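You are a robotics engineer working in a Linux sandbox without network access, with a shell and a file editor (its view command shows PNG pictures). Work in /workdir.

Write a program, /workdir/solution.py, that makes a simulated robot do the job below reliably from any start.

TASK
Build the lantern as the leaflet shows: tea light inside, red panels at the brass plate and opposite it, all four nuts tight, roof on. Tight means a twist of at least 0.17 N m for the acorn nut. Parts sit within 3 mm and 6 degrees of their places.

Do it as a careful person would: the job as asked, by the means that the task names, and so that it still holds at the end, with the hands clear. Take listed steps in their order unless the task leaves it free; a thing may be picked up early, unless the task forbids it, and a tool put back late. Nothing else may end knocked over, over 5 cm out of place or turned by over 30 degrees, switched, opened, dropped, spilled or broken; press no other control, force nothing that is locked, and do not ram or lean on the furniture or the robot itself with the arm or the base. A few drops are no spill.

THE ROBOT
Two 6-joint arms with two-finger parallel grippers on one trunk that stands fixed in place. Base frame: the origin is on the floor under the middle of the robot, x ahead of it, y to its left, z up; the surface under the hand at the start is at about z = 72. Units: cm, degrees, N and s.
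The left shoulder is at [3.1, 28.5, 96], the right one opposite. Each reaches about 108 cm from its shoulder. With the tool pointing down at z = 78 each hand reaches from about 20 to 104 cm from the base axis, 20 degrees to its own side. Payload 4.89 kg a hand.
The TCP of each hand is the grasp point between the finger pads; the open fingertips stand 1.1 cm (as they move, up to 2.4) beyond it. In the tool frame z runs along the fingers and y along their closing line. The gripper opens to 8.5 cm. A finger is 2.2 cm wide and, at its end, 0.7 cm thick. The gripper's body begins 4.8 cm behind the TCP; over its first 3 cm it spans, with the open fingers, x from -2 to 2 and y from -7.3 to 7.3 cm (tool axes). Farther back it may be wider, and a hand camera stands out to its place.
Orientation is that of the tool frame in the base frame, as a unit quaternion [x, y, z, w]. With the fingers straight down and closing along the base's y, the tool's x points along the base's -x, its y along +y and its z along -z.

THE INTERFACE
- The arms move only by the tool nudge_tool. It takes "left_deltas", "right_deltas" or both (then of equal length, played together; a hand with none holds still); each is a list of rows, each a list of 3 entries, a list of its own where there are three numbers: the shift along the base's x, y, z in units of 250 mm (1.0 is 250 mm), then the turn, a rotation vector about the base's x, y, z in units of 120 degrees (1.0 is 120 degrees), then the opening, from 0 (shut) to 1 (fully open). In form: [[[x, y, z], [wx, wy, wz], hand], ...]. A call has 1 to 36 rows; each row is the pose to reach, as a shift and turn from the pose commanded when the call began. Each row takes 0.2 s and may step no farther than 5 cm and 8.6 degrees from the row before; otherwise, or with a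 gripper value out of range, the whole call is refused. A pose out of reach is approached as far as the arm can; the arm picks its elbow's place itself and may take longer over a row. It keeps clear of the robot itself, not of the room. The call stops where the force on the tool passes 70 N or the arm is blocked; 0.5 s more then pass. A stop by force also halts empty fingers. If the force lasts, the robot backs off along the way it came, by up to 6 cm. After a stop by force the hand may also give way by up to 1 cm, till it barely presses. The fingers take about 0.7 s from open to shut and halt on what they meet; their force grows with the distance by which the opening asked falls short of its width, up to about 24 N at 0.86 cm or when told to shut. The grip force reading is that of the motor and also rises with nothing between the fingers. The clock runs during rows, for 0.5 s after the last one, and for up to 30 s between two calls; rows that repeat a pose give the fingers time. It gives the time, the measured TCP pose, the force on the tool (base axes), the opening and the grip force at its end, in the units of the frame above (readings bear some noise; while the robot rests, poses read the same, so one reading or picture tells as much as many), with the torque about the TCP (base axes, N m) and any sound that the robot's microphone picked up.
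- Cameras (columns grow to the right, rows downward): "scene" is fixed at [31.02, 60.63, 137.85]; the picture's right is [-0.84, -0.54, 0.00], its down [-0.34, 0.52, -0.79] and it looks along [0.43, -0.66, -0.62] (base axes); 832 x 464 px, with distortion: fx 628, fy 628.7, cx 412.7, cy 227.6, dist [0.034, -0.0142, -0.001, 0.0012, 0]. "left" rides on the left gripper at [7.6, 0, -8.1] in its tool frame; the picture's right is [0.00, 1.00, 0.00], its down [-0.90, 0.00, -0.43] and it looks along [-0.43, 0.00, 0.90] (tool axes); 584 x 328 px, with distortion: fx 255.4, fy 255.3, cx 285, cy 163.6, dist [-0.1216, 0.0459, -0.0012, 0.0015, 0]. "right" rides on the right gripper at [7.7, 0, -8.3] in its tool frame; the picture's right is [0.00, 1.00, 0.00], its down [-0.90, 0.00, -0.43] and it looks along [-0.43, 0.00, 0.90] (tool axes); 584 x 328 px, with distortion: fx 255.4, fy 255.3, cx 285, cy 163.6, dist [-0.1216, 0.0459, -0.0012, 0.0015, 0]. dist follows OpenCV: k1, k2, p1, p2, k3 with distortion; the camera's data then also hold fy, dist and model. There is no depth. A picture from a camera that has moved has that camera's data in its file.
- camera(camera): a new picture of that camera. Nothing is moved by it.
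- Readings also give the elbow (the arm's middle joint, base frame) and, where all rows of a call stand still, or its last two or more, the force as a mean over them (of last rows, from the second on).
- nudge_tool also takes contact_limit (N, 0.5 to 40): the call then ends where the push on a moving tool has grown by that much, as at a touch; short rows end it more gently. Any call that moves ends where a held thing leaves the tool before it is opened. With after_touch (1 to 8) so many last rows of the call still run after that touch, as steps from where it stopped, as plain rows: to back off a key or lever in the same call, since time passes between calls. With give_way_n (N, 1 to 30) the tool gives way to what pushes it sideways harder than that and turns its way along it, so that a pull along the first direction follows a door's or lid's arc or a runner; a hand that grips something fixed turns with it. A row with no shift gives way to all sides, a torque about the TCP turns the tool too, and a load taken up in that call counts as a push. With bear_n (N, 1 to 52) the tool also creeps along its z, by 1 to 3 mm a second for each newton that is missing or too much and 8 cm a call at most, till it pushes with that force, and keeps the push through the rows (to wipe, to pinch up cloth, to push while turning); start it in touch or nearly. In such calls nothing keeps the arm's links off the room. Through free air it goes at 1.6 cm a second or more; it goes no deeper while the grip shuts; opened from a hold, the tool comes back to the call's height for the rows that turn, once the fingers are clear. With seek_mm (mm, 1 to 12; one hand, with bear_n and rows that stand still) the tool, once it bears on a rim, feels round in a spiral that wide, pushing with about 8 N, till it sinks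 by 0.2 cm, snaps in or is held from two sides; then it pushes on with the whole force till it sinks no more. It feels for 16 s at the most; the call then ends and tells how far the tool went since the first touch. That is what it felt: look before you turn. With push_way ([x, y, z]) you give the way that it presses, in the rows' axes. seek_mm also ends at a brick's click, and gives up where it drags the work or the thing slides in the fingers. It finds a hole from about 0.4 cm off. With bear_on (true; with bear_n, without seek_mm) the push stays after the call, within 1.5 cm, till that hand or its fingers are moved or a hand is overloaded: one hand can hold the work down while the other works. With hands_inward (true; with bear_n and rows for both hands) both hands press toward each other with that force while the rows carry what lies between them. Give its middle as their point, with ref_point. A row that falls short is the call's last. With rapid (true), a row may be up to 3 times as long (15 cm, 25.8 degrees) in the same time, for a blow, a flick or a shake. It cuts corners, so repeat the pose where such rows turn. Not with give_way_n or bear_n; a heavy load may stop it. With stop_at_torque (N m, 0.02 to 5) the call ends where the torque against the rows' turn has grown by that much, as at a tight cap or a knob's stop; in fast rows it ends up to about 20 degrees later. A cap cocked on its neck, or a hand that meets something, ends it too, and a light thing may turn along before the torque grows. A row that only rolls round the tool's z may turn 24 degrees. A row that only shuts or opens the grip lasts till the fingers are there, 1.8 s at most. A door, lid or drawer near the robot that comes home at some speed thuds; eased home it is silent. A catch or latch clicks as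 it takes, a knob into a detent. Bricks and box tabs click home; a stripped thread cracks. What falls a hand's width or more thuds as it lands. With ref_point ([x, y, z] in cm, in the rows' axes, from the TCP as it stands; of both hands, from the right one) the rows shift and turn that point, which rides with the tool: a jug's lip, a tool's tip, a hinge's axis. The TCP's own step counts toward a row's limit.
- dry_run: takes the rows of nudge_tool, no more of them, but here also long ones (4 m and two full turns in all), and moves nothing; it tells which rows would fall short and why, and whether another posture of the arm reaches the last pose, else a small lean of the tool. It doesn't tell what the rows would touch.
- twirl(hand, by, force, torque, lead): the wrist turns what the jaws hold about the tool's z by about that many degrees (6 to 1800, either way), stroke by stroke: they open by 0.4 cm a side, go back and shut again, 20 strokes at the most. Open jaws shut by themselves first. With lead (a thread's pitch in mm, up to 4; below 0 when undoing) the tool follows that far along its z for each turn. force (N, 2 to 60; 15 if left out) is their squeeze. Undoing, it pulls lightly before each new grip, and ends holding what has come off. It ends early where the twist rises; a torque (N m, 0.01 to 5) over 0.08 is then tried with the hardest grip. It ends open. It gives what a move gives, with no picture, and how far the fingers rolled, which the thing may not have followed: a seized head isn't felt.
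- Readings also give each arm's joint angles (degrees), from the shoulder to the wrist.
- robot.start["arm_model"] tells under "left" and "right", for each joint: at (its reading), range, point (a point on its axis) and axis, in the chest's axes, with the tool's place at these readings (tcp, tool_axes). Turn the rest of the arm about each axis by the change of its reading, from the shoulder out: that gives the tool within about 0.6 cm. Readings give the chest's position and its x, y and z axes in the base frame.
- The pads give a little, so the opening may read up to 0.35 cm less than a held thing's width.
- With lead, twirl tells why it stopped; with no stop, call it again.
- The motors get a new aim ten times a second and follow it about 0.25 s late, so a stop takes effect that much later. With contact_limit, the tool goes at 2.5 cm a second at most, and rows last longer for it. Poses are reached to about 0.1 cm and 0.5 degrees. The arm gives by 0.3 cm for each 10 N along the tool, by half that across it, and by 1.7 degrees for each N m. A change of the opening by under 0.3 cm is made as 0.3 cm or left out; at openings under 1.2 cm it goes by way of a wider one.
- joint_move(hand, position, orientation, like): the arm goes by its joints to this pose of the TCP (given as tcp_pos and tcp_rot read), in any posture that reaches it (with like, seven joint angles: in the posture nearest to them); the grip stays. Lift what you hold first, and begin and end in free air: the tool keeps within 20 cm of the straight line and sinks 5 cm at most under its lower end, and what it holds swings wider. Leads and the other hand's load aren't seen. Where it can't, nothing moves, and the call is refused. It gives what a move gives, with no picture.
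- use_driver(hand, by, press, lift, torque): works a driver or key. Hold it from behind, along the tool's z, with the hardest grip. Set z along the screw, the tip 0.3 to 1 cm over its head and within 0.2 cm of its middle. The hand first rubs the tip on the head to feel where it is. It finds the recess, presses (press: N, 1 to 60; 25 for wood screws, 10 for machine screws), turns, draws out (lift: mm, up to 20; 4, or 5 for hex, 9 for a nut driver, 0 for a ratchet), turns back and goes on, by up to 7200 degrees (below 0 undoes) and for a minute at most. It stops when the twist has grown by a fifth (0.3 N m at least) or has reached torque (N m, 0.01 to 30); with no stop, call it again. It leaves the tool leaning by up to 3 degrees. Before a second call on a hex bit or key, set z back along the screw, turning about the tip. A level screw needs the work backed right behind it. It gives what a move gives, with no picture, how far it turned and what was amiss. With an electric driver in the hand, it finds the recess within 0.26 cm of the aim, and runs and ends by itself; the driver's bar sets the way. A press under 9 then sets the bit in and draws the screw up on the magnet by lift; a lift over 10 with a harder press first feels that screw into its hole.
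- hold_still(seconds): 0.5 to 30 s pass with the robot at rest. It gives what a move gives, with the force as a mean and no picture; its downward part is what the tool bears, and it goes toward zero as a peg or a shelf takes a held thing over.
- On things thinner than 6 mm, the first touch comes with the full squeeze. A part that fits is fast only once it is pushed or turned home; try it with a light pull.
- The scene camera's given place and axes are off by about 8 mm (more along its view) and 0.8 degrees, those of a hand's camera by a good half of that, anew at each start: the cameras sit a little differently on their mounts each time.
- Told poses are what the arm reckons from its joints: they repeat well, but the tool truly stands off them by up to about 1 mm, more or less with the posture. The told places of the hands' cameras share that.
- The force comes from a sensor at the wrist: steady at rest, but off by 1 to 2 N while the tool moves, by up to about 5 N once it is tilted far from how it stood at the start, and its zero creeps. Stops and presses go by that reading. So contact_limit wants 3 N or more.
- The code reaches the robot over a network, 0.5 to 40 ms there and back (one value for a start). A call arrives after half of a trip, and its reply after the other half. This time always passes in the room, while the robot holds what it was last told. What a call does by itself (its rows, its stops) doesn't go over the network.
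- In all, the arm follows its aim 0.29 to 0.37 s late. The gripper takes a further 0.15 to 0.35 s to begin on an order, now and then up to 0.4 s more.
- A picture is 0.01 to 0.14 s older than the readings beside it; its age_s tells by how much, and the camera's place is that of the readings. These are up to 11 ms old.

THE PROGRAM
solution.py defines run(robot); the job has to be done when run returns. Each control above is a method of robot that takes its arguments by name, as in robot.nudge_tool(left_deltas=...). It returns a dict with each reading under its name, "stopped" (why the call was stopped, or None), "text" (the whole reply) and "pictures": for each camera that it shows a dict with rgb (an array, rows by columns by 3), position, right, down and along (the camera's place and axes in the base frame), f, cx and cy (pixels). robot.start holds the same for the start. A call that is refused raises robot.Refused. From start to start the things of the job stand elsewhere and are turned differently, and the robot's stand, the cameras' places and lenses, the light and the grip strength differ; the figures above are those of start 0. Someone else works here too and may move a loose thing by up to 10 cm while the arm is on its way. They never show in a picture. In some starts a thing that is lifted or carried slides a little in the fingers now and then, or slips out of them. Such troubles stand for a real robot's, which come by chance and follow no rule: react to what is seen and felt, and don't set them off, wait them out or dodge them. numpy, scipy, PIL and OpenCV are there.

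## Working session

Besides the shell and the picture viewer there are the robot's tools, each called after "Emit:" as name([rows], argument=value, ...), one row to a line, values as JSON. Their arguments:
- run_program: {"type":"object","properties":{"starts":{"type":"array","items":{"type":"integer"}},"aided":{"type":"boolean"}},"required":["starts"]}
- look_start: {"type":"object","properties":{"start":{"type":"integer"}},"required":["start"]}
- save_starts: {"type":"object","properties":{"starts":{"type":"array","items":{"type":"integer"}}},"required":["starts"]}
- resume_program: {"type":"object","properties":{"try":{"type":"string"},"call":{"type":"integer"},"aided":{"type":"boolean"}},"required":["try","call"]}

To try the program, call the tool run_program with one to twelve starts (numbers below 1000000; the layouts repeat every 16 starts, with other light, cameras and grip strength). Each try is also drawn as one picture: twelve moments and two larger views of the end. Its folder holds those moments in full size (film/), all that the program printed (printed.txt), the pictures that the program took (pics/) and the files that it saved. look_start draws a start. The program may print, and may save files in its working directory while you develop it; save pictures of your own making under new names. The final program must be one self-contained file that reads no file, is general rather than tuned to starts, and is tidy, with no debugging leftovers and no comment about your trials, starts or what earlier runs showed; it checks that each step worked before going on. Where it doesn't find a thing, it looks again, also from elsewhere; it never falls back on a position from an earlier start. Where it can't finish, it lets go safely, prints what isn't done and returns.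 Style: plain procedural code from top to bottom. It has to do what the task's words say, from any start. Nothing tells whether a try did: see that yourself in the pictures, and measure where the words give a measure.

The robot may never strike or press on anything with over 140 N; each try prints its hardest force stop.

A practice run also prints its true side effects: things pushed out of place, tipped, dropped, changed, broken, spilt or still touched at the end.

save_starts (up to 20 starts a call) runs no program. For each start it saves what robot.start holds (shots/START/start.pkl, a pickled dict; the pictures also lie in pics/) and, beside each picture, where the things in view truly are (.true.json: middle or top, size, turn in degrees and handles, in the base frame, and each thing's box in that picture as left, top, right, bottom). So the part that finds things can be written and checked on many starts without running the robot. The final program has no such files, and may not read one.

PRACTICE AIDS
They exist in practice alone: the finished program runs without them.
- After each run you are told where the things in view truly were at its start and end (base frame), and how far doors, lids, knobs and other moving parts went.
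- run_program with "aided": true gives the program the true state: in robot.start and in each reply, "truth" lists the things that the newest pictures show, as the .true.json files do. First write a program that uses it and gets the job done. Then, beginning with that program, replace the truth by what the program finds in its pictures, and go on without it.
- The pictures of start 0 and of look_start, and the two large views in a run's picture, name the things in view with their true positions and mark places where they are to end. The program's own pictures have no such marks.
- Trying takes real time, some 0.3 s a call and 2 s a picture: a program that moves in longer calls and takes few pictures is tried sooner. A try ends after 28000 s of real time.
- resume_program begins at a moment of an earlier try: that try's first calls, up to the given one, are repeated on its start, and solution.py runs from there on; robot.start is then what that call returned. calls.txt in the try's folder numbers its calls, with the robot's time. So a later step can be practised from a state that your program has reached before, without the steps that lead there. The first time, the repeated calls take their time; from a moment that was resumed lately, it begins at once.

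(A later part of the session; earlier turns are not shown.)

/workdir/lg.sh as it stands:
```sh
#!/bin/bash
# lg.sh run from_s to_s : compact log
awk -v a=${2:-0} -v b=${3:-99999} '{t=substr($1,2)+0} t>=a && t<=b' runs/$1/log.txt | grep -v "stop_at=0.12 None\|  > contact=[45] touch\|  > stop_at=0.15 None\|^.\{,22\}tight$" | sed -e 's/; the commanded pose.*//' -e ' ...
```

Emit:
run_program(starts=[9,1,66,69,78,76,67,70,75,71], aided=true)

```text
start 9: the program ran to its end; ended at 1406 s after 604 calls; force stops 0; side effects: none; picture: runs/025_start9/film.png
truly, at the start (base frame, cm): electric tea light middle [49.3, -23.3, 73.8], turned 150.0 degrees; grooved post middle [69.0, 6.8, 77.7], turned -90.0 degrees; grooved post middle [75.0, 6.8, 77.7], turned -90.0 degrees; grooved post middle [81.0, 6.8, 77.7], turned -90.0 degrees; grooved post middle [87.0, 6.8, 77.7], turned -90.0 degrees; star panel middle [69.0, 18.3, 77.3], turned -90.0 degrees; star panel middle [81.0, 18.3, 77.3], turned -90.0 degrees; tree panel middle [75.0, 18.3, 77.3], turned -90.0 degrees; tree panel middle [87.0, 18.3, 77.3], turned -90.0 degrees; top frame middle [83.0, -35.2, 74.5], turned -90.0 degrees; lantern roof middle [67.5, -40.8, 75.4], turned -90.0 degrees; acorn nut middle [56.1, -26.0, 73.2], turned -44.0 degrees; acorn nut middle [75.4, -24.0, 74.1], turned 122.0 degrees; acorn nut middle [81.0, -20.7, 74.1], turned -90.0 degrees; acorn nut middle [85.3, -21.0, 74.1], turned 71.0 degrees; napkin middle [70.4, 40.5, 73.9], its own corners [[62.6, 49.6, 72.5], [63.2, 33.2, 72.5], [77.9, 32.0, 73.6], [77.2, 46.5, 72.5]], 35% lying open
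truly, at the end (base frame, cm): electric tea light middle [49.3, -23.3, 73.8], turned 150.0 degrees; grooved post middle [80.8, -3.4, 78.9], turned -92.0 degrees; grooved post middle [71.2, -3.3, 78.9], turned -91.0 degrees; grooved post middle [71.1, -12.9, 78.9], turned -91.0 degrees; grooved post middle [80.7, -13.0, 78.9], turned -91.0 degrees; star panel middle [69.0, 18.3, 77.3], turned -90.0 degrees; star panel middle [81.0, 18.3, 77.3], turned -90.0 degrees; tree panel middle [75.0, 18.3, 77.3], turned -90.0 degrees; tree panel middle [87.0, 18.3, 77.3], turned -90.0 degrees; top frame middle [76.0, -8.2, 84.1], turned -91.0 degrees; lantern roof middle [67.5, -40.8, 75.4], turned -90.0 degrees; acorn nut middle [71.1, -12.9, 85.7], turned -68.0 degrees; acorn nut middle [71.2, -3.3, 85.7], turned 97.0 degrees; acorn nut middle [80.8, -3.4, 85.7], turned 109.0 degrees; acorn nut middle [80.7, -13.0, 85.7], turned 44.0 degrees; napkin middle [70.4, 40.5, 73.9], its own corners [[62.6, 49.6, 72.5], [63.2, 33.2, 72.5], [77.9, 32.0, 73.6], [77.2, 46.5, 72.5]], 35% lying open
The lantern is built.

start 1: the program ran to its end; ended at 1396 s after 624 calls; force stops 0; side effects: none; picture: runs/025_start1/film.png
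truly, at the start (base frame, cm): electric tea light middle [60.9, -14.7, 74.7], turned 164.0 degrees; grooved post middle [64.0, 21.8, 77.7], turned -90.0 degrees; grooved post middle [70.0, 21.8, 77.7], turned -90.0 degrees; grooved post middle [76.0, 21.8, 77.7], turned -90.0 degrees; grooved post middle [82.0, 21.8, 77.7], turned -90.0 degrees; star panel middle [64.0, 33.3, 77.3], turned -90.0 degrees; star panel middle [76.0, 33.3, 77.3], turned -90.0 degrees; tree panel middle [70.0, 33.3, 77.3], turned -90.0 degrees; tree panel middle [82.0, 33.3, 77.3], turned -90.0 degrees; top frame middle [78.0, -20.2, 74.5], turned -90.0 degrees; lantern roof middle [57.5, -25.2, 75.1], turned -2.0 degrees; acorn nut middle [60.9, -7.5, 74.1], turned 61.0 degrees; acorn nut middle [71.8, -5.4, 74.1], turned 46.0 degrees; acorn nut middle [76.0, -5.7, 74.1], turned -90.0 degrees; acorn nut middle [82.0, -5.7, 74.1], turned -90.0 degrees; napkin middle [65.4, 55.5, 73.9], its own corners [[57.6, 64.6, 72.5], [58.2, 48.2, 72.5], [72.9, 47.0, 73.6], [72.2, 61.5, 72.5]], 35% lying open
truly, at the end (base frame, cm): electric tea light middle [60.9, -14.7, 74.7], turned 164.0 degrees; grooved post middle [75.8, 11.6, 78.9], turned -90.0 degrees; grooved post middle [66.3, 11.6, 78.9], turned -90.0 degrees; grooved post middle [66.2, 2.0, 78.9], turned -90.0 degrees; grooved post middle [75.8, 2.0, 78.9], turned -90.0 degrees; star panel middle [49.9, 30.7, 72.1], turned 89.0 degrees; star panel middle [49.0, 12.6, 72.1], turned 2.0 degrees; tree panel middle [70.0, 33.3, 77.3], turned -90.0 degrees; tree panel middle [82.0, 33.3, 77.3], turned -90.0 degrees; top frame middle [78.0, -20.2, 74.5], turned -90.0 degrees; lantern roof middle [57.5, -25.2, 75.1], turned -1.0 degrees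; acorn nut middle [60.9, -7.5, 74.1], turned 61.0 degrees; acorn nut middle [71.8, -5.4, 74.1], turned 46.0 degrees; acorn nut middle [76.0, -5.7, 74.1], turned -90.0 degrees; acorn nut middle [82.0, -5.7, 74.1], turned -90.0 degrees; white bin middle [65.2, 55.5, 74.0], turned -90.0 degrees
Setback: dev dump.
Setback: dev lay.
Setback: dev dump.
Setback: dev dump.
Setback: dev lay.
Setback: dev dump.
Setback: the red panel is not between the fingers.
Setback: the hand has no clear way.
Setback: the hand has no clear way.
Setback: the hand has no clear way.
Setback: the hand has no clear way.
Setback: the hand has no clear way.
Setback: the hand has no clear way.
Setback: the hand has no clear way.
Setback: the hand has no clear way.
Setback: the hand has no clear way.
Stopped: the hand has no clear way. Not in place: red panel, green panel.

start 66: the program ran to its end; ended at 1633 s after 691 calls; force stops 0; side effects: none; picture: runs/025_start66/film.png
truly, at the start (base frame, cm): electric tea light middle [64.5, -27.7, 74.7], turned -90.0 degrees; grooved post middle [64.0, 6.8, 77.7], turned -90.0 degrees; grooved post middle [70.0, 6.8, 77.7], turned -90.0 degrees; grooved post middle [76.0, 6.8, 77.7], turned -90.0 degrees; grooved post middle [82.0, 6.8, 77.7], turned -90.0 degrees; star panel middle [64.0, 18.3, 77.3], turned -90.0 degrees; star panel middle [76.0, 18.3, 77.3], turned -90.0 degrees; tree panel middle [70.0, 18.3, 77.3], turned -90.0 degrees; tree panel middle [82.0, 18.3, 77.3], turned -90.0 degrees; top frame middle [78.0, -35.2, 74.5], turned -90.0 degrees; lantern roof middle [63.0, -36.1, 75.4], turned -143.0 degrees; acorn nut middle [59.3, -21.8, 74.1], turned 135.0 degrees; acorn nut middle [73.2, -26.2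, 74.1], turned 3.0 degrees; acorn nut middle [75.5, -18.3, 74.1], turned 158.0 degrees; acorn nut middle [80.8, -19.1, 74.1], turned -155.0 degrees; lantern base middle [71.0, -8.2, 79.0], turned -90.0 degrees
truly, at the end (base frame, cm): electric tea light middle [64.5, -27.7, 74.7], turned -90.0 degrees; grooved post middle [75.7, -3.4, 78.9], turned -89.0 degrees; grooved post middle [66.1, -3.4, 78.9], turned -90.0 degrees; grooved post middle [66.1, -13.0, 78.9], turned -90.0 degrees; grooved post middle [75.8, -13.0, 78.9], turned -89.0 degrees; star panel middle [64.0, 5.2, 74.3], turned -90.0 degrees; star panel middle [52.6, 6.2, 72.1], turned 176.0 degrees; tree panel middle [70.0, 18.3, 77.3], turned -90.0 degrees; tree panel middle [82.0, 18.3, 77.3], turned -90.0 degrees; top frame middle [78.0, -35.2, 74.5], turned -90.0 degrees; lantern roof middle [63.0, -36.1, 75.4], turned -143.0 degrees; acorn nut middle [59.3, -21.8, 74.1], turned 135.0 degrees; acorn nut middle [73.2, -26.2, 74.1], turned 3.0 degrees; acorn nut middle [75.5, -18.3, 74.1], turned 158.0 degrees; acorn nut middle [80.8, -19.1, 74.1], turned -155.0 degrees; lantern base middle [71.0, -8.2, 79.0], turned -90.0 degrees
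Setback: dev dump.
Setback: dev dump.
Setback: dev dump.
Setback: dev lay.
Setback: the fingers met something on their way to the red panel.
Setback: the fingers met something on their way to the red panel.
Setback: the fingers met something on their way to the red panel.
Setback: dev dump.
Setback: the red panel has been moved.

start 69: the program ran to its end; ended at 1629 s after 679 calls; force stops 0; side effects: none; picture: runs/025_start69/film.png
truly, at the start (base frame, cm): electric tea light middle [62.3, -9.1, 73.8], turned -3.0 degrees; grooved post middle [74.0, 21.8, 77.7], turned -90.0 degrees; grooved post middle [80.0, 21.8, 77.7], turned -90.0 degrees; grooved post middle [86.0, 21.8, 77.7], turned -90.0 degrees; grooved post middle [92.0, 21.8, 77.7], turned -90.0 degrees; star panel middle [74.0, 33.3, 77.3], turned -90.0 degrees; star panel middle [86.0, 33.3, 77.3], turned -90.0 degrees; tree panel middle [80.0, 33.3, 77.3], turned -90.0 degrees; tree panel middle [92.0, 33.3, 77.3], turned -90.0 degrees; top frame middle [88.0, -20.2, 74.5], turned -90.0 degrees; lantern roof middle [68.0, -27.4, 75.2], turned 65.0 degrees; acorn nut middle [75.5, -6.1, 74.1], turned -69.0 degrees; acorn nut middle [80.7, -4.2, 74.1], turned 71.0 degrees; acorn nut middle [86.0, -5.7, 74.1], turned -90.0 degrees; acorn nut middle [91.0, -5.2, 74.1], turned 5.0 degrees; napkin middle [75.4, 55.5, 73.9], its own corners [[67.6, 64.6, 72.5], [68.2, 48.2, 72.5], [82.9, 47.0, 73.6], [82.2, 61.5, 72.5]], 35% lying open
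truly, at the end (base frame, cm): electric tea light middle [62.3, -9.1, 73.8], turned -3.0 degrees; grooved post middle [85.8, 11.6, 78.9], turned -89.0 degrees; grooved post middle [76.2, 11.6, 78.9], turned -90.0 degrees; grooved post middle [76.2, 1.9, 78.9], turned -91.0 degrees; grooved post middle [85.8, 2.0, 78.9], turned -90.0 degrees; star panel middle [58.6, 12.1, 72.1], turned 2.0 degrees; star panel middle [84.9, 23.4, 74.3], turned 91.0 degrees; tree panel middle [80.0, 33.3, 77.3], turned -90.0 degrees; tree panel middle [92.0, 33.3, 77.3], turned -90.0 degrees; top frame middle [88.0, -20.2, 74.5], turned -90.0 degrees; lantern roof middle [68.0, -27.4, 75.2], turned 65.0 degrees; acorn nut middle [75.5, -6.1, 74.1], turned -69.0 degrees; acorn nut middle [80.7, -4.2, 74.1], turned 71.0 degrees; acorn nut middle [86.0, -5.7, 74.1], turned -90.0 degrees; acorn nut middle [91.0, -5.2, 74.1], turned 5.0 degrees; lantern board middle [83.0, 6.8, 73.3], turned -90.0 degrees
Setback: dev dump.
Setback: stopped in row 9 (left hand): the held thing left the tool; the commanded pose is now the measured one.
Setback: dev dump.
Setback: dev lay.
Setback: dev dump.
Setback: the red panel is not between the fingers.
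Setback: the red panel had to be nudged into the open.
Setback: the red panel is not between the fingers.
Setback: dev lay.
Setback: dev dump.
Setback: the red panel had to be nudged into the open.

start 78: the program ran to its end; ended at 1633 s after 699 calls; force stops 0; side effects: none; picture: runs/025_start78/film.png
truly, at the start (base frame, cm): electric tea light middle [75.1, -14.9, 74.7], turned 167.0 degrees; grooved post middle [74.0, 21.8, 77.7], turned -90.0 degrees; grooved post middle [80.0, 21.8, 77.7], turned -90.0 degrees; grooved post middle [86.0, 21.8, 77.7], turned -90.0 degrees; grooved post middle [92.0, 21.8, 77.7], turned -90.0 degrees; star panel middle [74.0, 33.3, 77.3], turned -90.0 degrees; star panel middle [86.0, 33.3, 77.3], turned -90.0 degrees; tree panel middle [80.0, 33.3, 77.3], turned -90.0 degrees; tree panel middle [92.0, 33.3, 77.3], turned -90.0 degrees; top frame middle [88.0, -20.2, 74.5], turned -90.0 degrees; lantern roof middle [74.5, -22.7, 75.4], turned -90.0 degrees; acorn nut middle [75.7, -7.2, 74.1], turned -44.0 degrees; acorn nut middle [80.0, -5.7, 74.1], turned -90.0 degrees; acorn nut middle [86.0, -5.7, 74.1], turned -90.0 degrees; acorn nut middle [90.5, -3.4, 74.1], turned -5.0 degrees; lantern base middle [81.0, 6.8, 79.0], turned -90.0 degrees
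truly, at the end (base frame, cm): electric tea light middle [75.1, -14.9, 74.7], turned 167.0 degrees; grooved post middle [85.8, 11.6, 78.9], turned -91.0 degrees; grooved post middle [76.2, 11.5, 78.9], turned -90.0 degrees; grooved post middle [76.2, 1.9, 78.9], turned -90.0 degrees; grooved post middle [85.8, 1.9, 78.9], turned -90.0 degrees; star panel middle [59.0, 12.4, 72.1], turned 179.0 degrees; star panel middle [75.6, 18.3, 74.0], turned -80.0 degrees; tree panel middle [80.0, 33.3, 77.3], turned -90.0 degrees; tree panel middle [92.0, 33.3, 77.3], turned -90.0 degrees; top frame middle [88.0, -20.2, 74.5], turned -90.0 degrees; lantern roof middle [74.5, -22.7, 75.4], turned -90.0 degrees; acorn nut middle [75.7, -7.2, 74.1], turned -44.0 degrees; acorn nut middle [80.0, -5.7, 74.1], turned -90.0 degrees; acorn nut middle [86.0, -5.7, 74.1], turned -90.0 degrees; acorn nut middle [90.5, -3.4, 74.1], turned -5.0 degrees; lantern base middle [81.0, 6.8, 79.0], turned -90.0 degrees
Setback: dev dump.
Setback: dev dump.
Setback: dev dump.
Setback: dev lay.
Setback: dev dump.
Setback: stopped in row 3 (left hand): the held thing left the tool; the commanded pose is now the measured one.
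Setback: the red panel is not between the fingers.
Setback: dev lay.
Setback: dev dump.
Setback: the red panel is not between the fingers.
Setback: the red panel had to be nudged into the open.

start 76: the program ran to its end; ended at 1699 s after 676 calls; force stops 0; side effects: none; picture: runs/025_start76/film.png
truly, at the start (base frame, cm): electric tea light middle [67.5, -8.7, 73.8], turned -55.0 degrees; grooved post middle [79.0, 21.8, 77.7], turned -90.0 degrees; grooved post middle [85.0, 21.8, 77.7], turned -90.0 degrees; grooved post middle [91.0, 21.8, 77.7], turned -90.0 degrees; grooved post middle [97.0, 21.8, 77.7], turned -90.0 degrees; star panel middle [79.0, 33.3, 77.3], turned -90.0 degrees; star panel middle [91.0, 33.3, 77.3], turned -90.0 degrees; tree panel middle [85.0, 33.3, 77.3], turned -90.0 degrees; tree panel middle [97.0, 33.3, 77.3], turned -90.0 degrees; top frame middle [93.0, -20.2, 74.5], turned -90.0 degrees; lantern roof middle [74.9, -21.4, 75.4], turned 51.0 degrees; acorn nut middle [79.0, -5.7, 74.1], turned -90.0 degrees; acorn nut middle [85.0, -5.7, 74.1], turned -90.0 degrees; acorn nut middle [91.0, -5.7, 74.1], turned -90.0 degrees; acorn nut middle [100.2, -8.0, 74.1], turned -4.0 degrees; lantern base middle [86.0, 6.8, 79.0], turned -90.0 degrees
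truly, at the end (base frame, cm): electric tea light middle [67.5, -8.7, 73.8], turned -55.0 degrees; grooved post middle [90.8, 11.6, 78.9], turned -90.0 degrees; grooved post middle [81.1, 11.6, 78.9], turned -90.0 degrees; grooved post middle [81.2, 2.0, 78.9], turned -90.0 degrees; grooved post middle [90.8, 2.0, 78.9], turned -91.0 degrees; star panel middle [90.9, 22.7, 74.5], turned -88.0 degrees; star panel middle [91.0, 23.6, 74.5], turned -88.0 degrees; tree panel middle [85.0, 33.3, 77.3], turned -90.0 degrees; tree panel middle [97.0, 33.3, 77.3], turned -90.0 degrees; top frame middle [93.0, -20.2, 74.5], turned -90.0 degrees; lantern roof middle [74.9, -21.4, 75.4], turned 51.0 degrees; acorn nut middle [79.0, -5.7, 74.1], turned -90.0 degrees; acorn nut middle [85.0, -5.7, 74.1], turned -90.0 degrees; acorn nut middle [91.0, -5.7, 74.1], turned -90.0 degrees; acorn nut middle [100.2, -8.0, 74.1], turned -4.0 degrees; lantern base middle [86.0, 6.8, 79.0], turned -90.0 degrees
Setback: dev dump.
Setback: dev lay.
Setback: dev dump.
Setback: dev dump.
Setback: dev lay.
Setback: the red panel is not between the fingers.
Setback: the red panel had to be nudged into the open.
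Setback: the red panel had to be nudged into the open.
Setback: the red panel had to be nudged into the open.

start 67: the program ran to its end; ended at 1478 s after 656 calls; force stops 0; side effects: none; picture: runs/025_start67/film.png
truly, at the start (base frame, cm): electric tea light middle [58.7, -9.2, 73.8], turned -137.0 degrees; grooved post middle [69.0, 21.8, 77.7], turned -90.0 degrees; grooved post middle [75.0, 21.8, 77.7], turned -90.0 degrees; grooved post middle [81.0, 21.8, 77.7], turned -90.0 degrees; grooved post middle [87.0, 21.8, 77.7], turned -90.0 degrees; star panel middle [69.0, 33.3, 77.3], turned -90.0 degrees; star panel middle [81.0, 33.3, 77.3], turned -90.0 degrees; tree panel middle [75.0, 33.3, 77.3], turned -90.0 degrees; tree panel middle [87.0, 33.3, 77.3], turned -90.0 degrees; top frame middle [83.0, -20.2, 74.5], turned -90.0 degrees; lantern roof middle [61.5, -25.0, 75.0], turned -168.0 degrees; acorn nut middle [58.6, -0.3, 73.2], turned 18.0 degrees; acorn nut middle [75.0, -5.7, 74.1], turned -90.0 degrees; acorn nut middle [81.1, -10.7, 74.1], turned -144.0 degrees; acorn nut middle [88.2, -9.3, 74.1], turned 25.0 degrees; lantern base middle [76.0, 6.8, 79.0], turned -90.0 degrees
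truly, at the end (base frame, cm): electric tea light middle [76.0, 6.7, 75.9], turned -137.0 degrees; grooved post middle [80.8, 2.0, 78.9], turned 90.0 degrees; grooved post middle [80.8, 11.6, 78.9], turned -90.0 degrees; grooved post middle [71.3, 11.6, 78.9], turned 0.0 degrees; grooved post middle [71.2, 2.0, 78.9], turned -90.0 degrees; star panel middle [69.0, 33.3, 77.3], turned -90.0 degrees; star panel middle [81.0, 33.3, 77.3], turned -90.0 degrees; tree panel middle [75.0, 33.3, 77.3], turned -90.0 degrees; tree panel middle [87.0, 33.3, 77.3], turned -90.0 degrees; top frame middle [83.0, -20.2, 74.5], turned -90.0 degrees; lantern roof middle [61.5, -25.0, 75.0], turned -168.0 degrees; acorn nut middle [58.6, -0.3, 73.2], turned 18.0 degrees; acorn nut middle [75.0, -5.7, 74.1], turned -90.0 degrees; acorn nut middle [81.1, -10.7, 74.1], turned -144.0 degrees; acorn nut middle [88.2, -9.3, 74.1], turned 25.0 degrees; napkin middle [70.4, 55.5, 73.9], its own corners [[62.6, 64.6, 72.5], [63.2, 48.2, 72.5], [77.9, 47.0, 73.6], [77.2, 61.5, 72.5]], 35% lying open
Setback: dev drop.
Setback: dev drop.
Setback: stopped in row 16 (left hand): the held thing left the tool; the commanded pose is now the measured one.
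Setback: the post has been moved.
Setback: dev drop.
Setback: dev drop.
Setback: dev drop.
Setback: dev drop.
Setback: dev drop.
The lantern is built.

start 70: the program ran to its end; ended at 707 s after 304 calls; force stops 0; side effects: none; picture: runs/025_start70/film.png
truly, at the start (base frame, cm): electric tea light middle [58.2, -17.8, 73.8], turned 108.0 degrees; grooved post middle [69.0, 16.8, 77.7], turned -90.0 degrees; grooved post middle [75.0, 16.8, 77.7], turned -90.0 degrees; grooved post middle [81.0, 16.8, 77.7], turned -90.0 degrees; grooved post middle [87.0, 16.8, 77.7], turned -90.0 degrees; star panel middle [69.0, 28.3, 77.3], turned -90.0 degrees; star panel middle [81.0, 28.3, 77.3], turned -90.0 degrees; tree panel middle [75.0, 28.3, 77.3], turned -90.0 degrees; tree panel middle [87.0, 28.3, 77.3], turned -90.0 degrees; top frame middle [83.0, -25.2, 74.5], turned -90.0 degrees; lantern roof middle [64.6, -29.6, 75.4], turned -154.0 degrees; acorn nut middle [65.0, -11.8, 74.1], turned 97.0 degrees; acorn nut middle [75.0, -10.7, 74.1], turned -90.0 degrees; acorn nut middle [80.0, -12.1, 74.1], turned 95.0 degrees; acorn nut middle [89.9, -12.4, 74.1], turned -176.0 degrees; lantern base middle [76.0, 1.8, 79.0], turned -90.0 degrees
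truly, at the end (base frame, cm): electric tea light middle [75.9, 1.7, 75.9], turned 170.0 degrees; grooved post middle [69.0, 16.8, 77.7], turned -90.0 degrees; grooved post middle [75.0, 16.8, 77.7], turned -90.0 degrees; grooved post middle [81.0, 16.8, 77.7], turned -90.0 degrees; grooved post middle [87.0, 16.8, 77.7], turned -90.0 degrees; star panel middle [69.0, 28.3, 77.3], turned -90.0 degrees; star panel middle [81.0, 28.3, 77.3], turned -90.0 degrees; tree panel middle [75.0, 28.3, 77.3], turned -90.0 degrees; tree panel middle [87.0, 28.3, 77.3], turned -90.0 degrees; top frame middle [83.0, -25.2, 74.5], turned -90.0 degrees; lantern roof middle [64.6, -29.6, 75.4], turned -154.0 degrees; acorn nut middle [65.0, -11.8, 74.1], turned 97.0 degrees; acorn nut middle [75.0, -10.7, 74.1], turned -90.0 degrees; acorn nut middle [80.0, -12.1, 74.1], turned 95.0 degrees; acorn nut middle [89.9, -12.4, 74.1], turned -176.0 degrees; napkin middle [70.4, 50.5, 73.9], its own corners [[62.6, 59.6, 72.5], [63.2, 43.2, 72.5], [77.9, 42.0, 73.6], [77.2, 56.5, 72.5]], 35% lying open
Setback: the tea light is not between the fingers.
Setback: dev drop.
Setback: dev drop.
Setback: dev drop.
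Setback: dev drop.
The lantern is built.

start 75: the program ran to its end; ended at 1228 s after 562 calls; force stops 0; side effects: none; picture: runs/025_start75/film.png
truly, at the start (base frame, cm): electric tea light middle [62.2, -15.6, 74.7], turned -99.0 degrees; grooved post middle [64.0, 16.8, 77.7], turned -90.0 degrees; grooved post middle [70.0, 16.8, 77.7], turned -90.0 degrees; grooved post middle [76.0, 16.8, 77.7], turned -90.0 degrees; grooved post middle [82.0, 16.8, 77.7], turned -90.0 degrees; star panel middle [64.0, 28.3, 77.3], turned -90.0 degrees; star panel middle [76.0, 28.3, 77.3], turned -90.0 degrees; tree panel middle [70.0, 28.3, 77.3], turned -90.0 degrees; tree panel middle [82.0, 28.3, 77.3], turned -90.0 degrees; top frame middle [78.0, -25.2, 74.5], turned -90.0 degrees; lantern roof middle [50.6, -29.5, 74.5], turned -118.0 degrees; acorn nut middle [64.0, -10.7, 74.1], turned -90.0 degrees; acorn nut middle [69.0, -11.1, 74.1], turned -100.0 degrees; acorn nut middle [74.7, -8.3, 74.1], turned -63.0 degrees; acorn nut middle [82.0, -10.7, 74.1], turned -90.0 degrees; lantern base middle [71.0, 1.8, 79.0], turned -90.0 degrees
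truly, at the end (base frame, cm): electric tea light middle [62.2, -15.6, 74.7], turned -99.0 degrees; grooved post middle [75.7, 6.6, 78.9], turned -90.0 degrees; grooved post middle [66.1, 6.7, 78.9], turned -90.0 degrees; grooved post middle [66.2, -2.9, 78.9], turned -90.0 degrees; grooved post middle [75.7, -3.0, 78.9], turned -90.0 degrees; star panel middle [64.0, 28.3, 77.3], turned -90.0 degrees; star panel middle [76.0, 28.3, 77.3], turned -90.0 degrees; tree panel middle [70.0, 28.3, 77.3], turned -90.0 degrees; tree panel middle [82.0, 28.3, 77.3], turned -90.0 degrees; top frame middle [71.0, 1.8, 84.1], turned 180.0 degrees; lantern roof middle [71.1, 1.8, 86.3], turned 179.0 degrees; acorn nut middle [64.0, -10.8, 74.1], turned -91.0 degrees; acorn nut middle [69.0, -11.1, 74.1], turned -100.0 degrees; acorn nut middle [74.7, -8.3, 74.1], turned -63.0 degrees; acorn nut middle [82.0, -10.7, 74.1], turned -90.0 degrees; napkin middle [65.4, 50.5, 73.9], its own corners [[57.6, 59.6, 72.5], [58.2, 43.2, 72.5], [72.8, 42.0, 73.6], [72.2, 56.5, 72.5]], 35% lying open
truly, parts that move: shipping carton back bottom flap turns from 90 (shut) to 0 (open) degrees: 0 at the start, 0 to 0 on the way, 0 at the end
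Setback: dev drop.
Setback: dev drop.
Setback: dev drop.
Setback: dev drop.
Setback: dev drop.
Setback: dev drop.
Setback: the roof is stuck.
Setback: dev drop.
The lantern is built.

start 71: the program ran to its end; ended at 1556 s after 687 calls; force stops 0; side effects: lantern nut3 was dropped, not set down; lantern nut1 was dropped, not set down; lantern nut2 was dropped, not set down; picture: runs/025_start71/film.png
truly, at the start (base frame, cm): electric tea light middle [72.3, -6.7, 74.7], turned -73.0 degrees; grooved post middle [74.0, 26.8, 77.7], turned -90.0 degrees; grooved post middle [80.0, 26.8, 77.7], turned -90.0 degrees; grooved post middle [86.0, 26.8, 77.7], turned -90.0 degrees; grooved post middle [92.0, 26.8, 77.7], turned -90.0 degrees; star panel middle [74.0, 38.3, 77.3], turned -90.0 degrees; star panel middle [86.0, 38.3, 77.3], turned -90.0 degrees; tree panel middle [80.0, 38.3, 77.3], turned -90.0 degrees; tree panel middle [92.0, 38.3, 77.3], turned -90.0 degrees; top frame middle [88.0, -15.2, 74.5], turned -90.0 degrees; lantern roof middle [68.0, -14.6, 75.2], turned -89.0 degrees; acorn nut middle [63.1, 0.2, 73.2], turned -178.0 degrees; acorn nut middle [80.0, -0.7, 74.1], turned -90.0 degrees; acorn nut middle [82.5, -4.5, 74.1], turned -178.0 degrees; acorn nut middle [94.8, -1.8, 74.1], turned 88.0 degrees
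truly, at the end (base frame, cm): electric tea light middle [72.3, -6.8, 74.7], turned -73.0 degrees; grooved post middle [85.9, 16.5, 78.9], turned -92.0 degrees; grooved post middle [76.3, 16.6, 78.9], turned -91.0 degrees; grooved post middle [76.1, 7.0, 78.9], turned -91.0 degrees; grooved post middle [85.7, 6.8, 78.9], turned -91.0 degrees; star panel middle [74.0, 38.2, 77.3], turned -90.0 degrees; star panel middle [86.0, 38.2, 77.3], turned -90.0 degrees; tree panel middle [80.0, 38.2, 77.3], turned -90.0 degrees; tree panel middle [92.0, 38.2, 77.3], turned -90.0 degrees; top frame middle [81.0, 11.7, 84.1], turned -92.0 degrees; lantern roof middle [67.8, -14.6, 75.2], turned -90.0 degrees; acorn nut middle [76.1, 7.0, 85.7], turned 150.0 degrees; acorn nut middle [76.3, 16.6, 85.7], turned -154.0 degrees; acorn nut middle [85.7, 6.8, 85.7], turned 179.0 degrees; acorn nut middle [92.6, 28.4, 74.1], turned 175.0 degrees; lantern base middle [81.0, 11.7, 79.0], turned -91.0 degrees
Setback: dev drop.
Setback: dev drop.
Setback: dev drop.
Setback: dev drop.
```

```bash
cd /workdir; ls runs/025_start71; grep -l "dropped" -r runs/02[2-5]_start*/*.txt 2>/dev/null | head; ./lg.sh 025_start71 600 | grep -v "survey" | cut -c1-175 | grep -v "  > \| > " | head -50; grep "tight " runs/025_start9/log.txt
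```

```text
calls.txt
film
film.png
log.txt
pics
printed.txt
solution.py
views.pkl
[757s c350 v81] inspected nut left q 0.81 [76.2 6.89 85.69] tilt 0 err [0 -0.11 -0.01] true tilt 0 slot None
[757s c350 v81] tight -174 -39 96 -129 6 141 -84 51 -174 170! 170! 151s
[773s c357 v84] inspected nut left q 0.91 [79.97 -0.84 74.09] tilt 0 err [-0.03 -0.14 -0.01] true tilt 0 slot None
[773s c357 v84] plan 2.3s left cost 5.5 w 2.4 o 4.8/4.8 [79.97 -0.84 75.65] yaw 90 -> slot 1 [76.18 16.47 87.25] yaw 0
[792s c368 v85] picked o 2.4 grip 40.1
[798s c369 v85] DEV DROP nut from [68.19 16.45 92.86]
[800s c371 v85] TROUBLE dev drop
[873s c400 v98] inspected nut left q 0.90 [46.75 19.68 73.26] tilt 96 err [-0.05 -0.02 0.06] true tilt 95 slot None
[873s c400 v98] plan 9.0s left cost 13.6 w 2.4 o 4.8/4.8 [47.6 18.64 74.6] yaw -51 lean [39. 32.] -> slot None [58.81 23.69 74.82] yaw -0 lean [0 -33.]
[900s c411 v99] picked o 2.4 grip 40.0
[906s c414 v100] lined [59.96 23.58 77.08] tilt 12 err [-0.14 -0.02 0.08] true tilt 12 | moved in hand [0.02 -0.04 0.07] bq 0.74
[931s c426 v103] inspected nut left q 0.92 [59.73 23.7 73.19] tilt 0 err [-0.07 -0.1 -0.01] true tilt 0 slot None
[931s c426 v103] plan 1.3s left cost 3.7 w 2.4 o 4.8/4.8 [59.73 23.7 74.76] yaw -15 -> slot 1 [76.18 16.47 87.25] yaw 0
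[950s c437 v104] picked o 2.35 grip 40.3
[954s c440 v105] lined [76.19 16.48 88.8] tilt 1 err [0.09 -0.02 -0.1] true tilt 0 | moved in hand [0 -0.07 -0.07] bq 0.59
[969s c448 v105] thread True dz [-0.01 -0.06 0.61] F [1.9 -1.9 -3.8]
[972s c450 v105] strokes left [76.18 16.47 87.2] yaw 120 225 1.1s
[1158s c518 v108] inspected nut left q 0.80 [76.31 16.52 85.75] tilt 0 err [0.01 -0.08 0.05] true tilt 0 slot None
[1158s c518 v108] tight -121 13 148 -77 58 -167 -33 102 -123 -140! -139! -155s
[1173s c525 v111] inspected nut left q 0.94 [82.5 -4.64 74.09] tilt 0 err [0 -0.04 -0.01] true tilt 0 slot None
[1173s c525 v111] plan 2.2s left cost 6.5 w 2.4 o 4.8/4.8 [82.5 -4.64 75.66] yaw -30 -> slot 3 [85.78 6.86 87.25] yaw 0
[1194s c536 v112] picked o 2.4 grip 39.9
[1196s c537 v112] DEV DROP nut from [82.51 -4.59 88.88]
[1199s c539 v112] TROUBLE dev drop
[1276s c571 v125] inspected nut left q 0.95 [82.44 -4.62 74.09] tilt 0 err [-0.06 -0.02 -0.01] true tilt 0 slot None
[1276s c571 v125] plan 2.4s left cost 6.7 w 2.4 o 4.8/4.8 [82.44 -4.62 75.66] yaw -30 -> slot 3 [85.78 6.86 87.25] yaw 0
[1299s c582 v126] picked o 2.35 grip 39.4
[1303s c585 v127] lined [85.7 6.76 88.92] tilt 0 err [0 -0.04 0.02] true tilt 0 | moved in hand [0 -0.06 0.04] bq 0.62
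[1317s c593 v127] thread True dz [-0.15 -0.1 0.63] F [-0.7 2.3 -6.4]
[1321s c595 v127] strokes left [85.78 6.86 87.2] yaw 120 225 1.1s
[1505s c662 v130] inspected nut left q 0.83 [85.73 6.78 85.68] tilt 0 err [0.03 -0.02 -0.02] true tilt 0 slot None
[1505s c662 v130] tight -147 -12 123 -102 33 167 -58 77 -147 -164! -172! 179s
[1521s c669 v133] inspected nut left q 0.92 [94.8 -1.95 74.09] tilt 0 err [0 -0.05 -0.01] true tilt 0 slot None
[1521s c669 v133] plan 1.7s left cost 13.2 w 2.4 o 4.8/4.8 [94.64 -1.33 75.86] yaw -75 lean [-29. -8.] -> slot 0 [85.14 16.46 87.45] yaw 0 lean [0 -30.]
[1545s c681 v134] picked o 2.33 grip 39.5
[1550s c682 v134] DEV DROP nut from [85.75 18.86 88.87]
[1553s c684 v134] TROUBLE dev drop
[1556s c687 v134] CRASH Traceback (most recent call last):
[1556s c687 v134] end 3610s real
[674s c308 v67] tight -44 90 -134 1 137 -88 48 -177 -41 -60! -63! -69s
[922s c407 v75] tight 122 -103 32 167 -58 77 -148 -13 122 106! 102! 97s
[1162s c504 v83] tight 135 -90 45 -180 -44 91 -133 2 137 117! 112! 109s
[1400s c602 v91] tight 71 -155 -19 116 -108 27 162 -63 72 51! 47! 44s
```

```bash
cd /workdir; ./lg.sh 025_start1 520 | grep -v "survey\|lined" | cut -c1-175 | head -40; grep TROUBLE runs/025_start1/log.txt | tail -10 | head -3
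```

```text
[585s c273 v81] inspected red panel left q 0.94 [70. 20.95 74.52] tilt 90 err [0 0.05 0.02] true tilt 90 slot None
[585s c273 v81] plan 4.9s left cost 31.9 w 7.9020547955207405 o 8.5/8.5 [70. 20.95 74.31] yaw 0 lean [1. 0] -> slot None left [50.11 -0.14 84.79] yaw 98 lean [-43. -22.]
[607s c284 v82] picked o 7.79 grip 27.7
[614s c285 v82] plan 0.2s right cost 10.5 w 0.3 o 2.7/2.7 [50.05 -3.04 87.95] yaw -0 lean [45. 0] -> slot 0 [66.23 6.83 83.51] yaw 90
[634s c298 v83] picked o 0.27 grip 23.0
[644s c303 v83] TROUBLE dev dump
[725s c334 v95] inspected red panel left q 0.87 [76.18 33.36 77.37] tilt 0 err [0.18 0.06 0.07] true tilt 0 slot None
[725s c334 v95] plan 0.3s left cost 7.4 w 0.3 o 2.7/2.7 [76.18 33.36 81.7] yaw -90 -> slot 0 [66.23 6.83 83.51] yaw 90
[744s c345 v96] picked o 0.27 grip 23.1
[754s c349 v96] TROUBLE dev dump
[908s c405 v120] inspected red panel left q 0.91 [49.09 12.46 72.47] tilt 90 err [-0.01 0.06 0.07] true tilt 90 slot None
[908s c405 v120] plan 10.7s left cost 26.7 w 8.3 o 8.5/8.5 [49.09 12.46 73.53] yaw 91 -> slot None left [50.03 0.74 85.67] yaw 90 lean [-45. 0]
[931s c413 v121] over edges [49.34 12.48 73.21] yaw 91 planned [49.09 12.46 73.53] yaw 91 F [0.3 -1.2 -0.1]
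[937s c418 v121] picked o 8.28 grip 27.8
[947s c422 v121] TROUBLE dev lay
[1100s c477 v145] inspected red panel left q 0.80 [63.95 23.46 74.71] tilt 90 err [0.05 0.06 0.11] true tilt 90 slot None
[1100s c477 v145] plan 3.6s left cost 28.7 w 7.9020547955207405 o 8.5/8.5 [63.95 23.46 74.5] yaw 9 lean [1. 0] -> slot None left [49.96 -0.14 84.79] yaw 82 lean [-43. 22.
[1118s c488 v146] picked o 7.83 grip 27.4
[1122s c489 v146] plan 0.4s right cost 10.6 w 0.3 o 2.7/2.7 [49.99 -3.1 88.05] yaw 0 lean [45. 0] -> slot 0 [66.23 6.83 83.51] yaw 90
[1144s c502 v147] picked o 0.27 grip 22.7
[1154s c507 v147] TROUBLE dev dump
[1236s c538 v159] inspected red panel left q 0.94 [64.11 23.79 74.25] tilt 90 err [0.11 0.09 0.05] true tilt 90 slot None
[1236s c538 v159] plan 4.4s left cost 35.1 w 7.9020547955207405 o 8.5/8.5 [63.83 23.69 74.71] yaw 20 lean [11. -31.] -> slot None left [50.22 0.09 85.43] yaw 88 lean [-10
[1252s c545 v160] TROUBLE the red panel is not between the fingers
[1327s c575 v172] inspected red panel left q 0.94 [63.68 24.79 74.09] tilt 90 err [0.08 0.09 -0.01] true tilt 90 slot None
[1327s c575 v172] plan 6.9s left cost 31.0 w 8.3 o 8.5/8.5 [59.74 24.15 75.54] yaw 19 lean [-3. -37.] -> slot None [46.08 30.86 73.66] yaw -0 lean [0 -35.]
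[1347s c583 v173] over edges [59.75 24.31 75.39] yaw 19 lean [-4. -37.] planned [59.74 24.14 75.54] yaw 19 lean [-3. -37.] F [1.2 -0.2 -1.1]
[1353s c588 v173] picked o 8.28 grip 27.5
[1370s c596 v174] TROUBLE the hand has no clear way
[1373s c599 v174] TROUBLE the hand has no clear way
[1375s c602 v174] TROUBLE the hand has no clear way
[1378s c605 v174] TROUBLE the hand has no clear way
[1381s c608 v174] TROUBLE the hand has no clear way
[1384s c611 v174] TROUBLE the hand has no clear way
[1386s c614 v174] TROUBLE the hand has no clear way
[1389s c617 v174] TROUBLE the hand has no clear way
[1392s c620 v174] TROUBLE the hand has no clear way
[1394s c623 v174] TROUBLE the hand has no clear way
[1396s c624 v174] end 2854s real
[1370s c596 v174] TROUBLE the hand has no clear way < travel < travel < look_from < inspect < advance
[1373s c599 v174] TROUBLE the hand has no clear way < travel < travel < look_from < overview < survey
[1375s c602 v174] TROUBLE the hand has no clear way < travel < travel < look_from < overview < survey
```

```bash
cd /workdir; for s in 66 69 78 76; do echo == $s; ./lg.sh 025_start$s 400 | grep -v "survey\|lined" | sed -e 's/-> slot.*//' -e 's/ err \[[^]]*\] true tilt [0-9]*//' -e 's/ slot None//' -e 's/red panel//' -e 's/ T \[.*//' | awk '/dev lay/{p=1} /dev dump/{p=0} p' | cut -c1-130; done
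```

```text
== 66
[836s c382 v108] TROUBLE dev lay
[992s c438 v132] inspected  left q 0.74 [63.94 4.7 74.43] tilt 89
[992s c438 v132] plan 5.5s right cost 33.3 w 7.9020547955207405 o 8.5/8.5 [63.89 4.7 74.6] yaw -6 lean [-2. -18.] 
[1013s c445 v133] TROUBLE the fingers met something on their way to the 
[1171s c501 v157] inspected  left q 0.68 [63.28 3.87 74.29] tilt 90
[1171s c501 v157] plan 5.4s left cost 37.0 w 7.9020547955207405 o 8.5/8.5 [65.95 3.8 74.73] yaw -14 lean [-8. -32.] 
[1187s c507 v158] TROUBLE the fingers met something on their way to the 
[1339s c562 v182] inspected  left q 0.67 [63.62 3.75 74.28] tilt 90
[1339s c562 v182] plan 5.4s left cost 42.1 w 7.9020547955207405 o 8.5/8.5 [63.33 3.79 74.74] yaw -10 lean [-5. -33.] 
[1353s c568 v183] TROUBLE the fingers met something on their way to the 
[1428s c597 v195] inspected  left q 0.69 [62.9 3.83 74.2] tilt 89
[1428s c597 v195] plan 10.8s right cost 33.7 w 8.3 o 8.5/8.5 [58.92 3.64 75.69] yaw -9 lean [12. -35.] 
[1457s c606 v196] over edges [59.03 3.52 75.5] yaw -9 lean [12. -35.] planned [58.93 3.64 75.7] yaw -9 lean [12. -35.] F [0.2 0.5 
[1463s c611 v196] picked o 8.24 grip 35.0
[1489s c623 v199] inspected  right q 1.00 [49.91 -20.23 72.15] tilt 90
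[1489s c623 v199] plan 4.5s right cost 28.4 w 8.3 o 8.5/8.5 [49.91 -20.23 73.2] yaw -0 
[1503s c629 v200] > contact=3 touch [49.98 -19.73 73.64] yaw -0 lean [-7. 0] F [0.6 -1.4 -0.2]
[1505s c631 v200] over edges [49.97 -20.37 73.15] yaw -0 planned [49.94 -20.22 73.23] yaw -0 F [-0.2 -0.2 -0.4]
[1511s c636 v200] picked o 8.24 grip 34.8
[1515s c637 v200] plan 0.3s left cost 12.9 w 0.3 o 2.7/2.7 [49.56 3.02 87.93] yaw 7 lean [-44. -17.] 
[1534s c650 v201] picked o 0.29 grip 30.3
== 69
[732s c333 v95] TROUBLE dev lay
[809s c362 v107] inspected  left q 0.97 [50.79 19.71 72.19] tilt 90
[809s c362 v107] plan 5.7s left cost 29.8 w 8.3 o 8.5/8.5 [50.79 19.71 73.24] yaw -37 
[826s c368 v108] > contact=3 touch [50.52 19.33 73.7] yaw -37 lean [5. -4.] F [0.5 0.3 1.6]
[829s c370 v108] over edges [50.88 19.95 73.13] yaw -37 planned [50.78 19.71 73.24] yaw -37 F [0.8 0.5 0.5]
[835s c375 v108] picked o 8.22 grip 22.9
[838s c376 v108] plan 0.4s right cost 10.8 w 0.3 o 2.7/2.7 [60.08 -3.09 88.03] yaw -0 lean [45. 0] 
[859s c389 v109] picked o 0.28 grip 18.3
[1299s c553 v160] TROUBLE dev lay
[1456s c608 v184] inspected  left q 0.75 [87.12 20.74 75.37] tilt 101
[1456s c608 v184] plan 3.3s left cost 27.4 w 8.3 o 8.5/8.5 [84.93 19.17 76.97] yaw 40 lean [-14. 3.] 
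[1472s c616 v185] over edges [84.84 19.32 76.65] yaw 40 lean [-15. 4.] planned [84.99 19.22 76.99] yaw 40 lean [-14. 3.] F [0.3 0.
[1478s c621 v185] picked o 8.22 grip 23.2
[1485s c622 v185] plan 0.3s right cost 10.2 w 0.3 o 2.7/2.7 [60.14 -3.04 87.99] yaw 0 lean [45. 0] 
[1507s c635 v186] picked o 0.28 grip 18.0
== 78
[830s c378 v108] TROUBLE dev lay
[907s c407 v120] inspected  left q 0.99 [58.83 12.47 72.12] tilt 90
[907s c407 v120] plan 12.1s left cost 29.9 w 8.3 o 8.5/8.5 [58.83 12.47 73.17] yaw 89 
[929s c413 v121] > contact=3 touch [59.36 12.47 73.65] yaw 89 lean [0 7.] F [-0.3 -0.4 1.4]
[931s c415 v121] over edges [58.61 12.44 73.09] yaw 90 planned [58.82 12.48 73.21] yaw 89 F [-0.5 0 -0.2]
[937s c420 v121] picked o 8.24 grip 27.0
[939s c421 v121] plan 0.3s right cost 10.7 w 0.3 o 2.7/2.7 [59.99 -3.02 87.96] yaw 0 lean [45. 0] 
[959s c434 v122] picked o 0.29 grip 22.2
[1285s c563 v161] TROUBLE dev lay
[1362s c592 v173] inspected  left q 0.83 [74.03 22.92 74.8] tilt 71
[1362s c592 v173] plan 4.0s left cost 23.7 w 8.3 o 8.5/8.5 [73.85 22.96 75.3] yaw -1 lean [-4. -19.] 
[1378s c600 v174] over edges [73.92 23.16 75.13] yaw -1 lean [-4. -19.] planned [73.86 22.95 75.29] yaw -1 lean [-4. -19.] F [-1.5
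[1384s c605 v174] picked o 8.28 grip 26.9
[1389s c606 v174] plan 0.3s right cost 10.8 w 0.3 o 2.7/2.7 [59.99 -3.1 87.9] yaw -0 lean [45. 0] 
[1410s c619 v175] picked o 0.29 grip 22.0
== 76
[517s c245 v69] TROUBLE dev lay
[596s c274 v81] inspected  left q 0.93 [86.48 21.19 74.67] tilt 79
[596s c274 v81] plan 4.9s left cost 24.9 w 8.3 o 8.5/8.5 [86.27 21.17 75.53] yaw -47 lean [1. -13.] 
[618s c282 v82] over edges [86.12 21.07 75.21] yaw -47 lean [1. -14.] planned [86.28 21.15 75.55] yaw -47 lean [1. -14.] F [0.2 -0
[624s c287 v82] picked o 8.24 grip 28.0
[631s c288 v82] plan 0.3s right cost 15.1 w 0.3 o 2.7/2.7 [64.47 -2.9 87.83] yaw -13 lean [40. -33.] 
[652s c301 v83] picked o 0.28 grip 22.5
[981s c425 v121] TROUBLE dev lay
[1139s c480 v145] inspected  left q 0.82 [91.17 24.11 74.46] tilt 89
[1139s c480 v145] plan 1.7s left cost 29.5 w 8.3 o 8.5/8.5 [91.13 24.41 75.47] yaw 5 lean [-16. -2.] 
[1154s c488 v146] over edges [91.13 24.58 75.35] yaw 5 lean [-16. -2.] planned [91.1 24.41 75.49] yaw 5 lean [-17. -2.] F [0.7 -0.
[1157s c489 v146] > the held thing left the tool [91.21 24.78 75.8] yaw 5 lean [-16. -2.] F [-0.4 -0.7 6.8]
[1157s c489 v146] TROUBLE the  is not between the fingers
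[1318s c545 v170] inspected  left q 0.76 [91.15 25.17 74.2] tilt 90
[1318s c545 v170] NO PLAN
[1318s c545 v170] nudge left [93.65 30.97 75.56] yaw 0 [0 -3. 0] False 0.3s
[1335s c549 v170] > contact=3.5 touch [93.69 29.05 75.58] yaw 0 F [0 -0.6 0.6]
[1337s c550 v170] TROUBLE the  had to be nudged into the open
[1497s c606 v194] inspected  left q 0.77 [90.99 24.62 74.38] tilt 90
[1497s c606 v194] NO PLAN
[1497s c606 v194] nudge left [94.29 30.33 75.75] yaw 0 [-1.5 -2.6 0] False 0.2s
[1516s c611 v194] TROUBLE the  had to be nudged into the open
[1675s c667 v218] inspected  left q 0.71 [90.69 24.21 74.36] tilt 90
[1675s c667 v218] NO PLAN
[1675s c667 v218] nudge left [90.62 26.67 76.06] yaw 0 [1.5 -2.6 0] True 0.2s
[1690s c670 v218] > contact=3 touch [90.68 26.63 76.16] yaw -0 F [-0.8 -0.4 1.7]
[1693s c672 v218] > contact=4.5 touch [90.95 26.19 76.15] yaw -0 F [-0.4 -0.6 1.6]
[1694s c673 v218] TROUBLE the  had to be nudged into the open
[1699s c676 v218] CRASH Traceback (most recent call last):
[1699s c676 v218] end 3484s real
```

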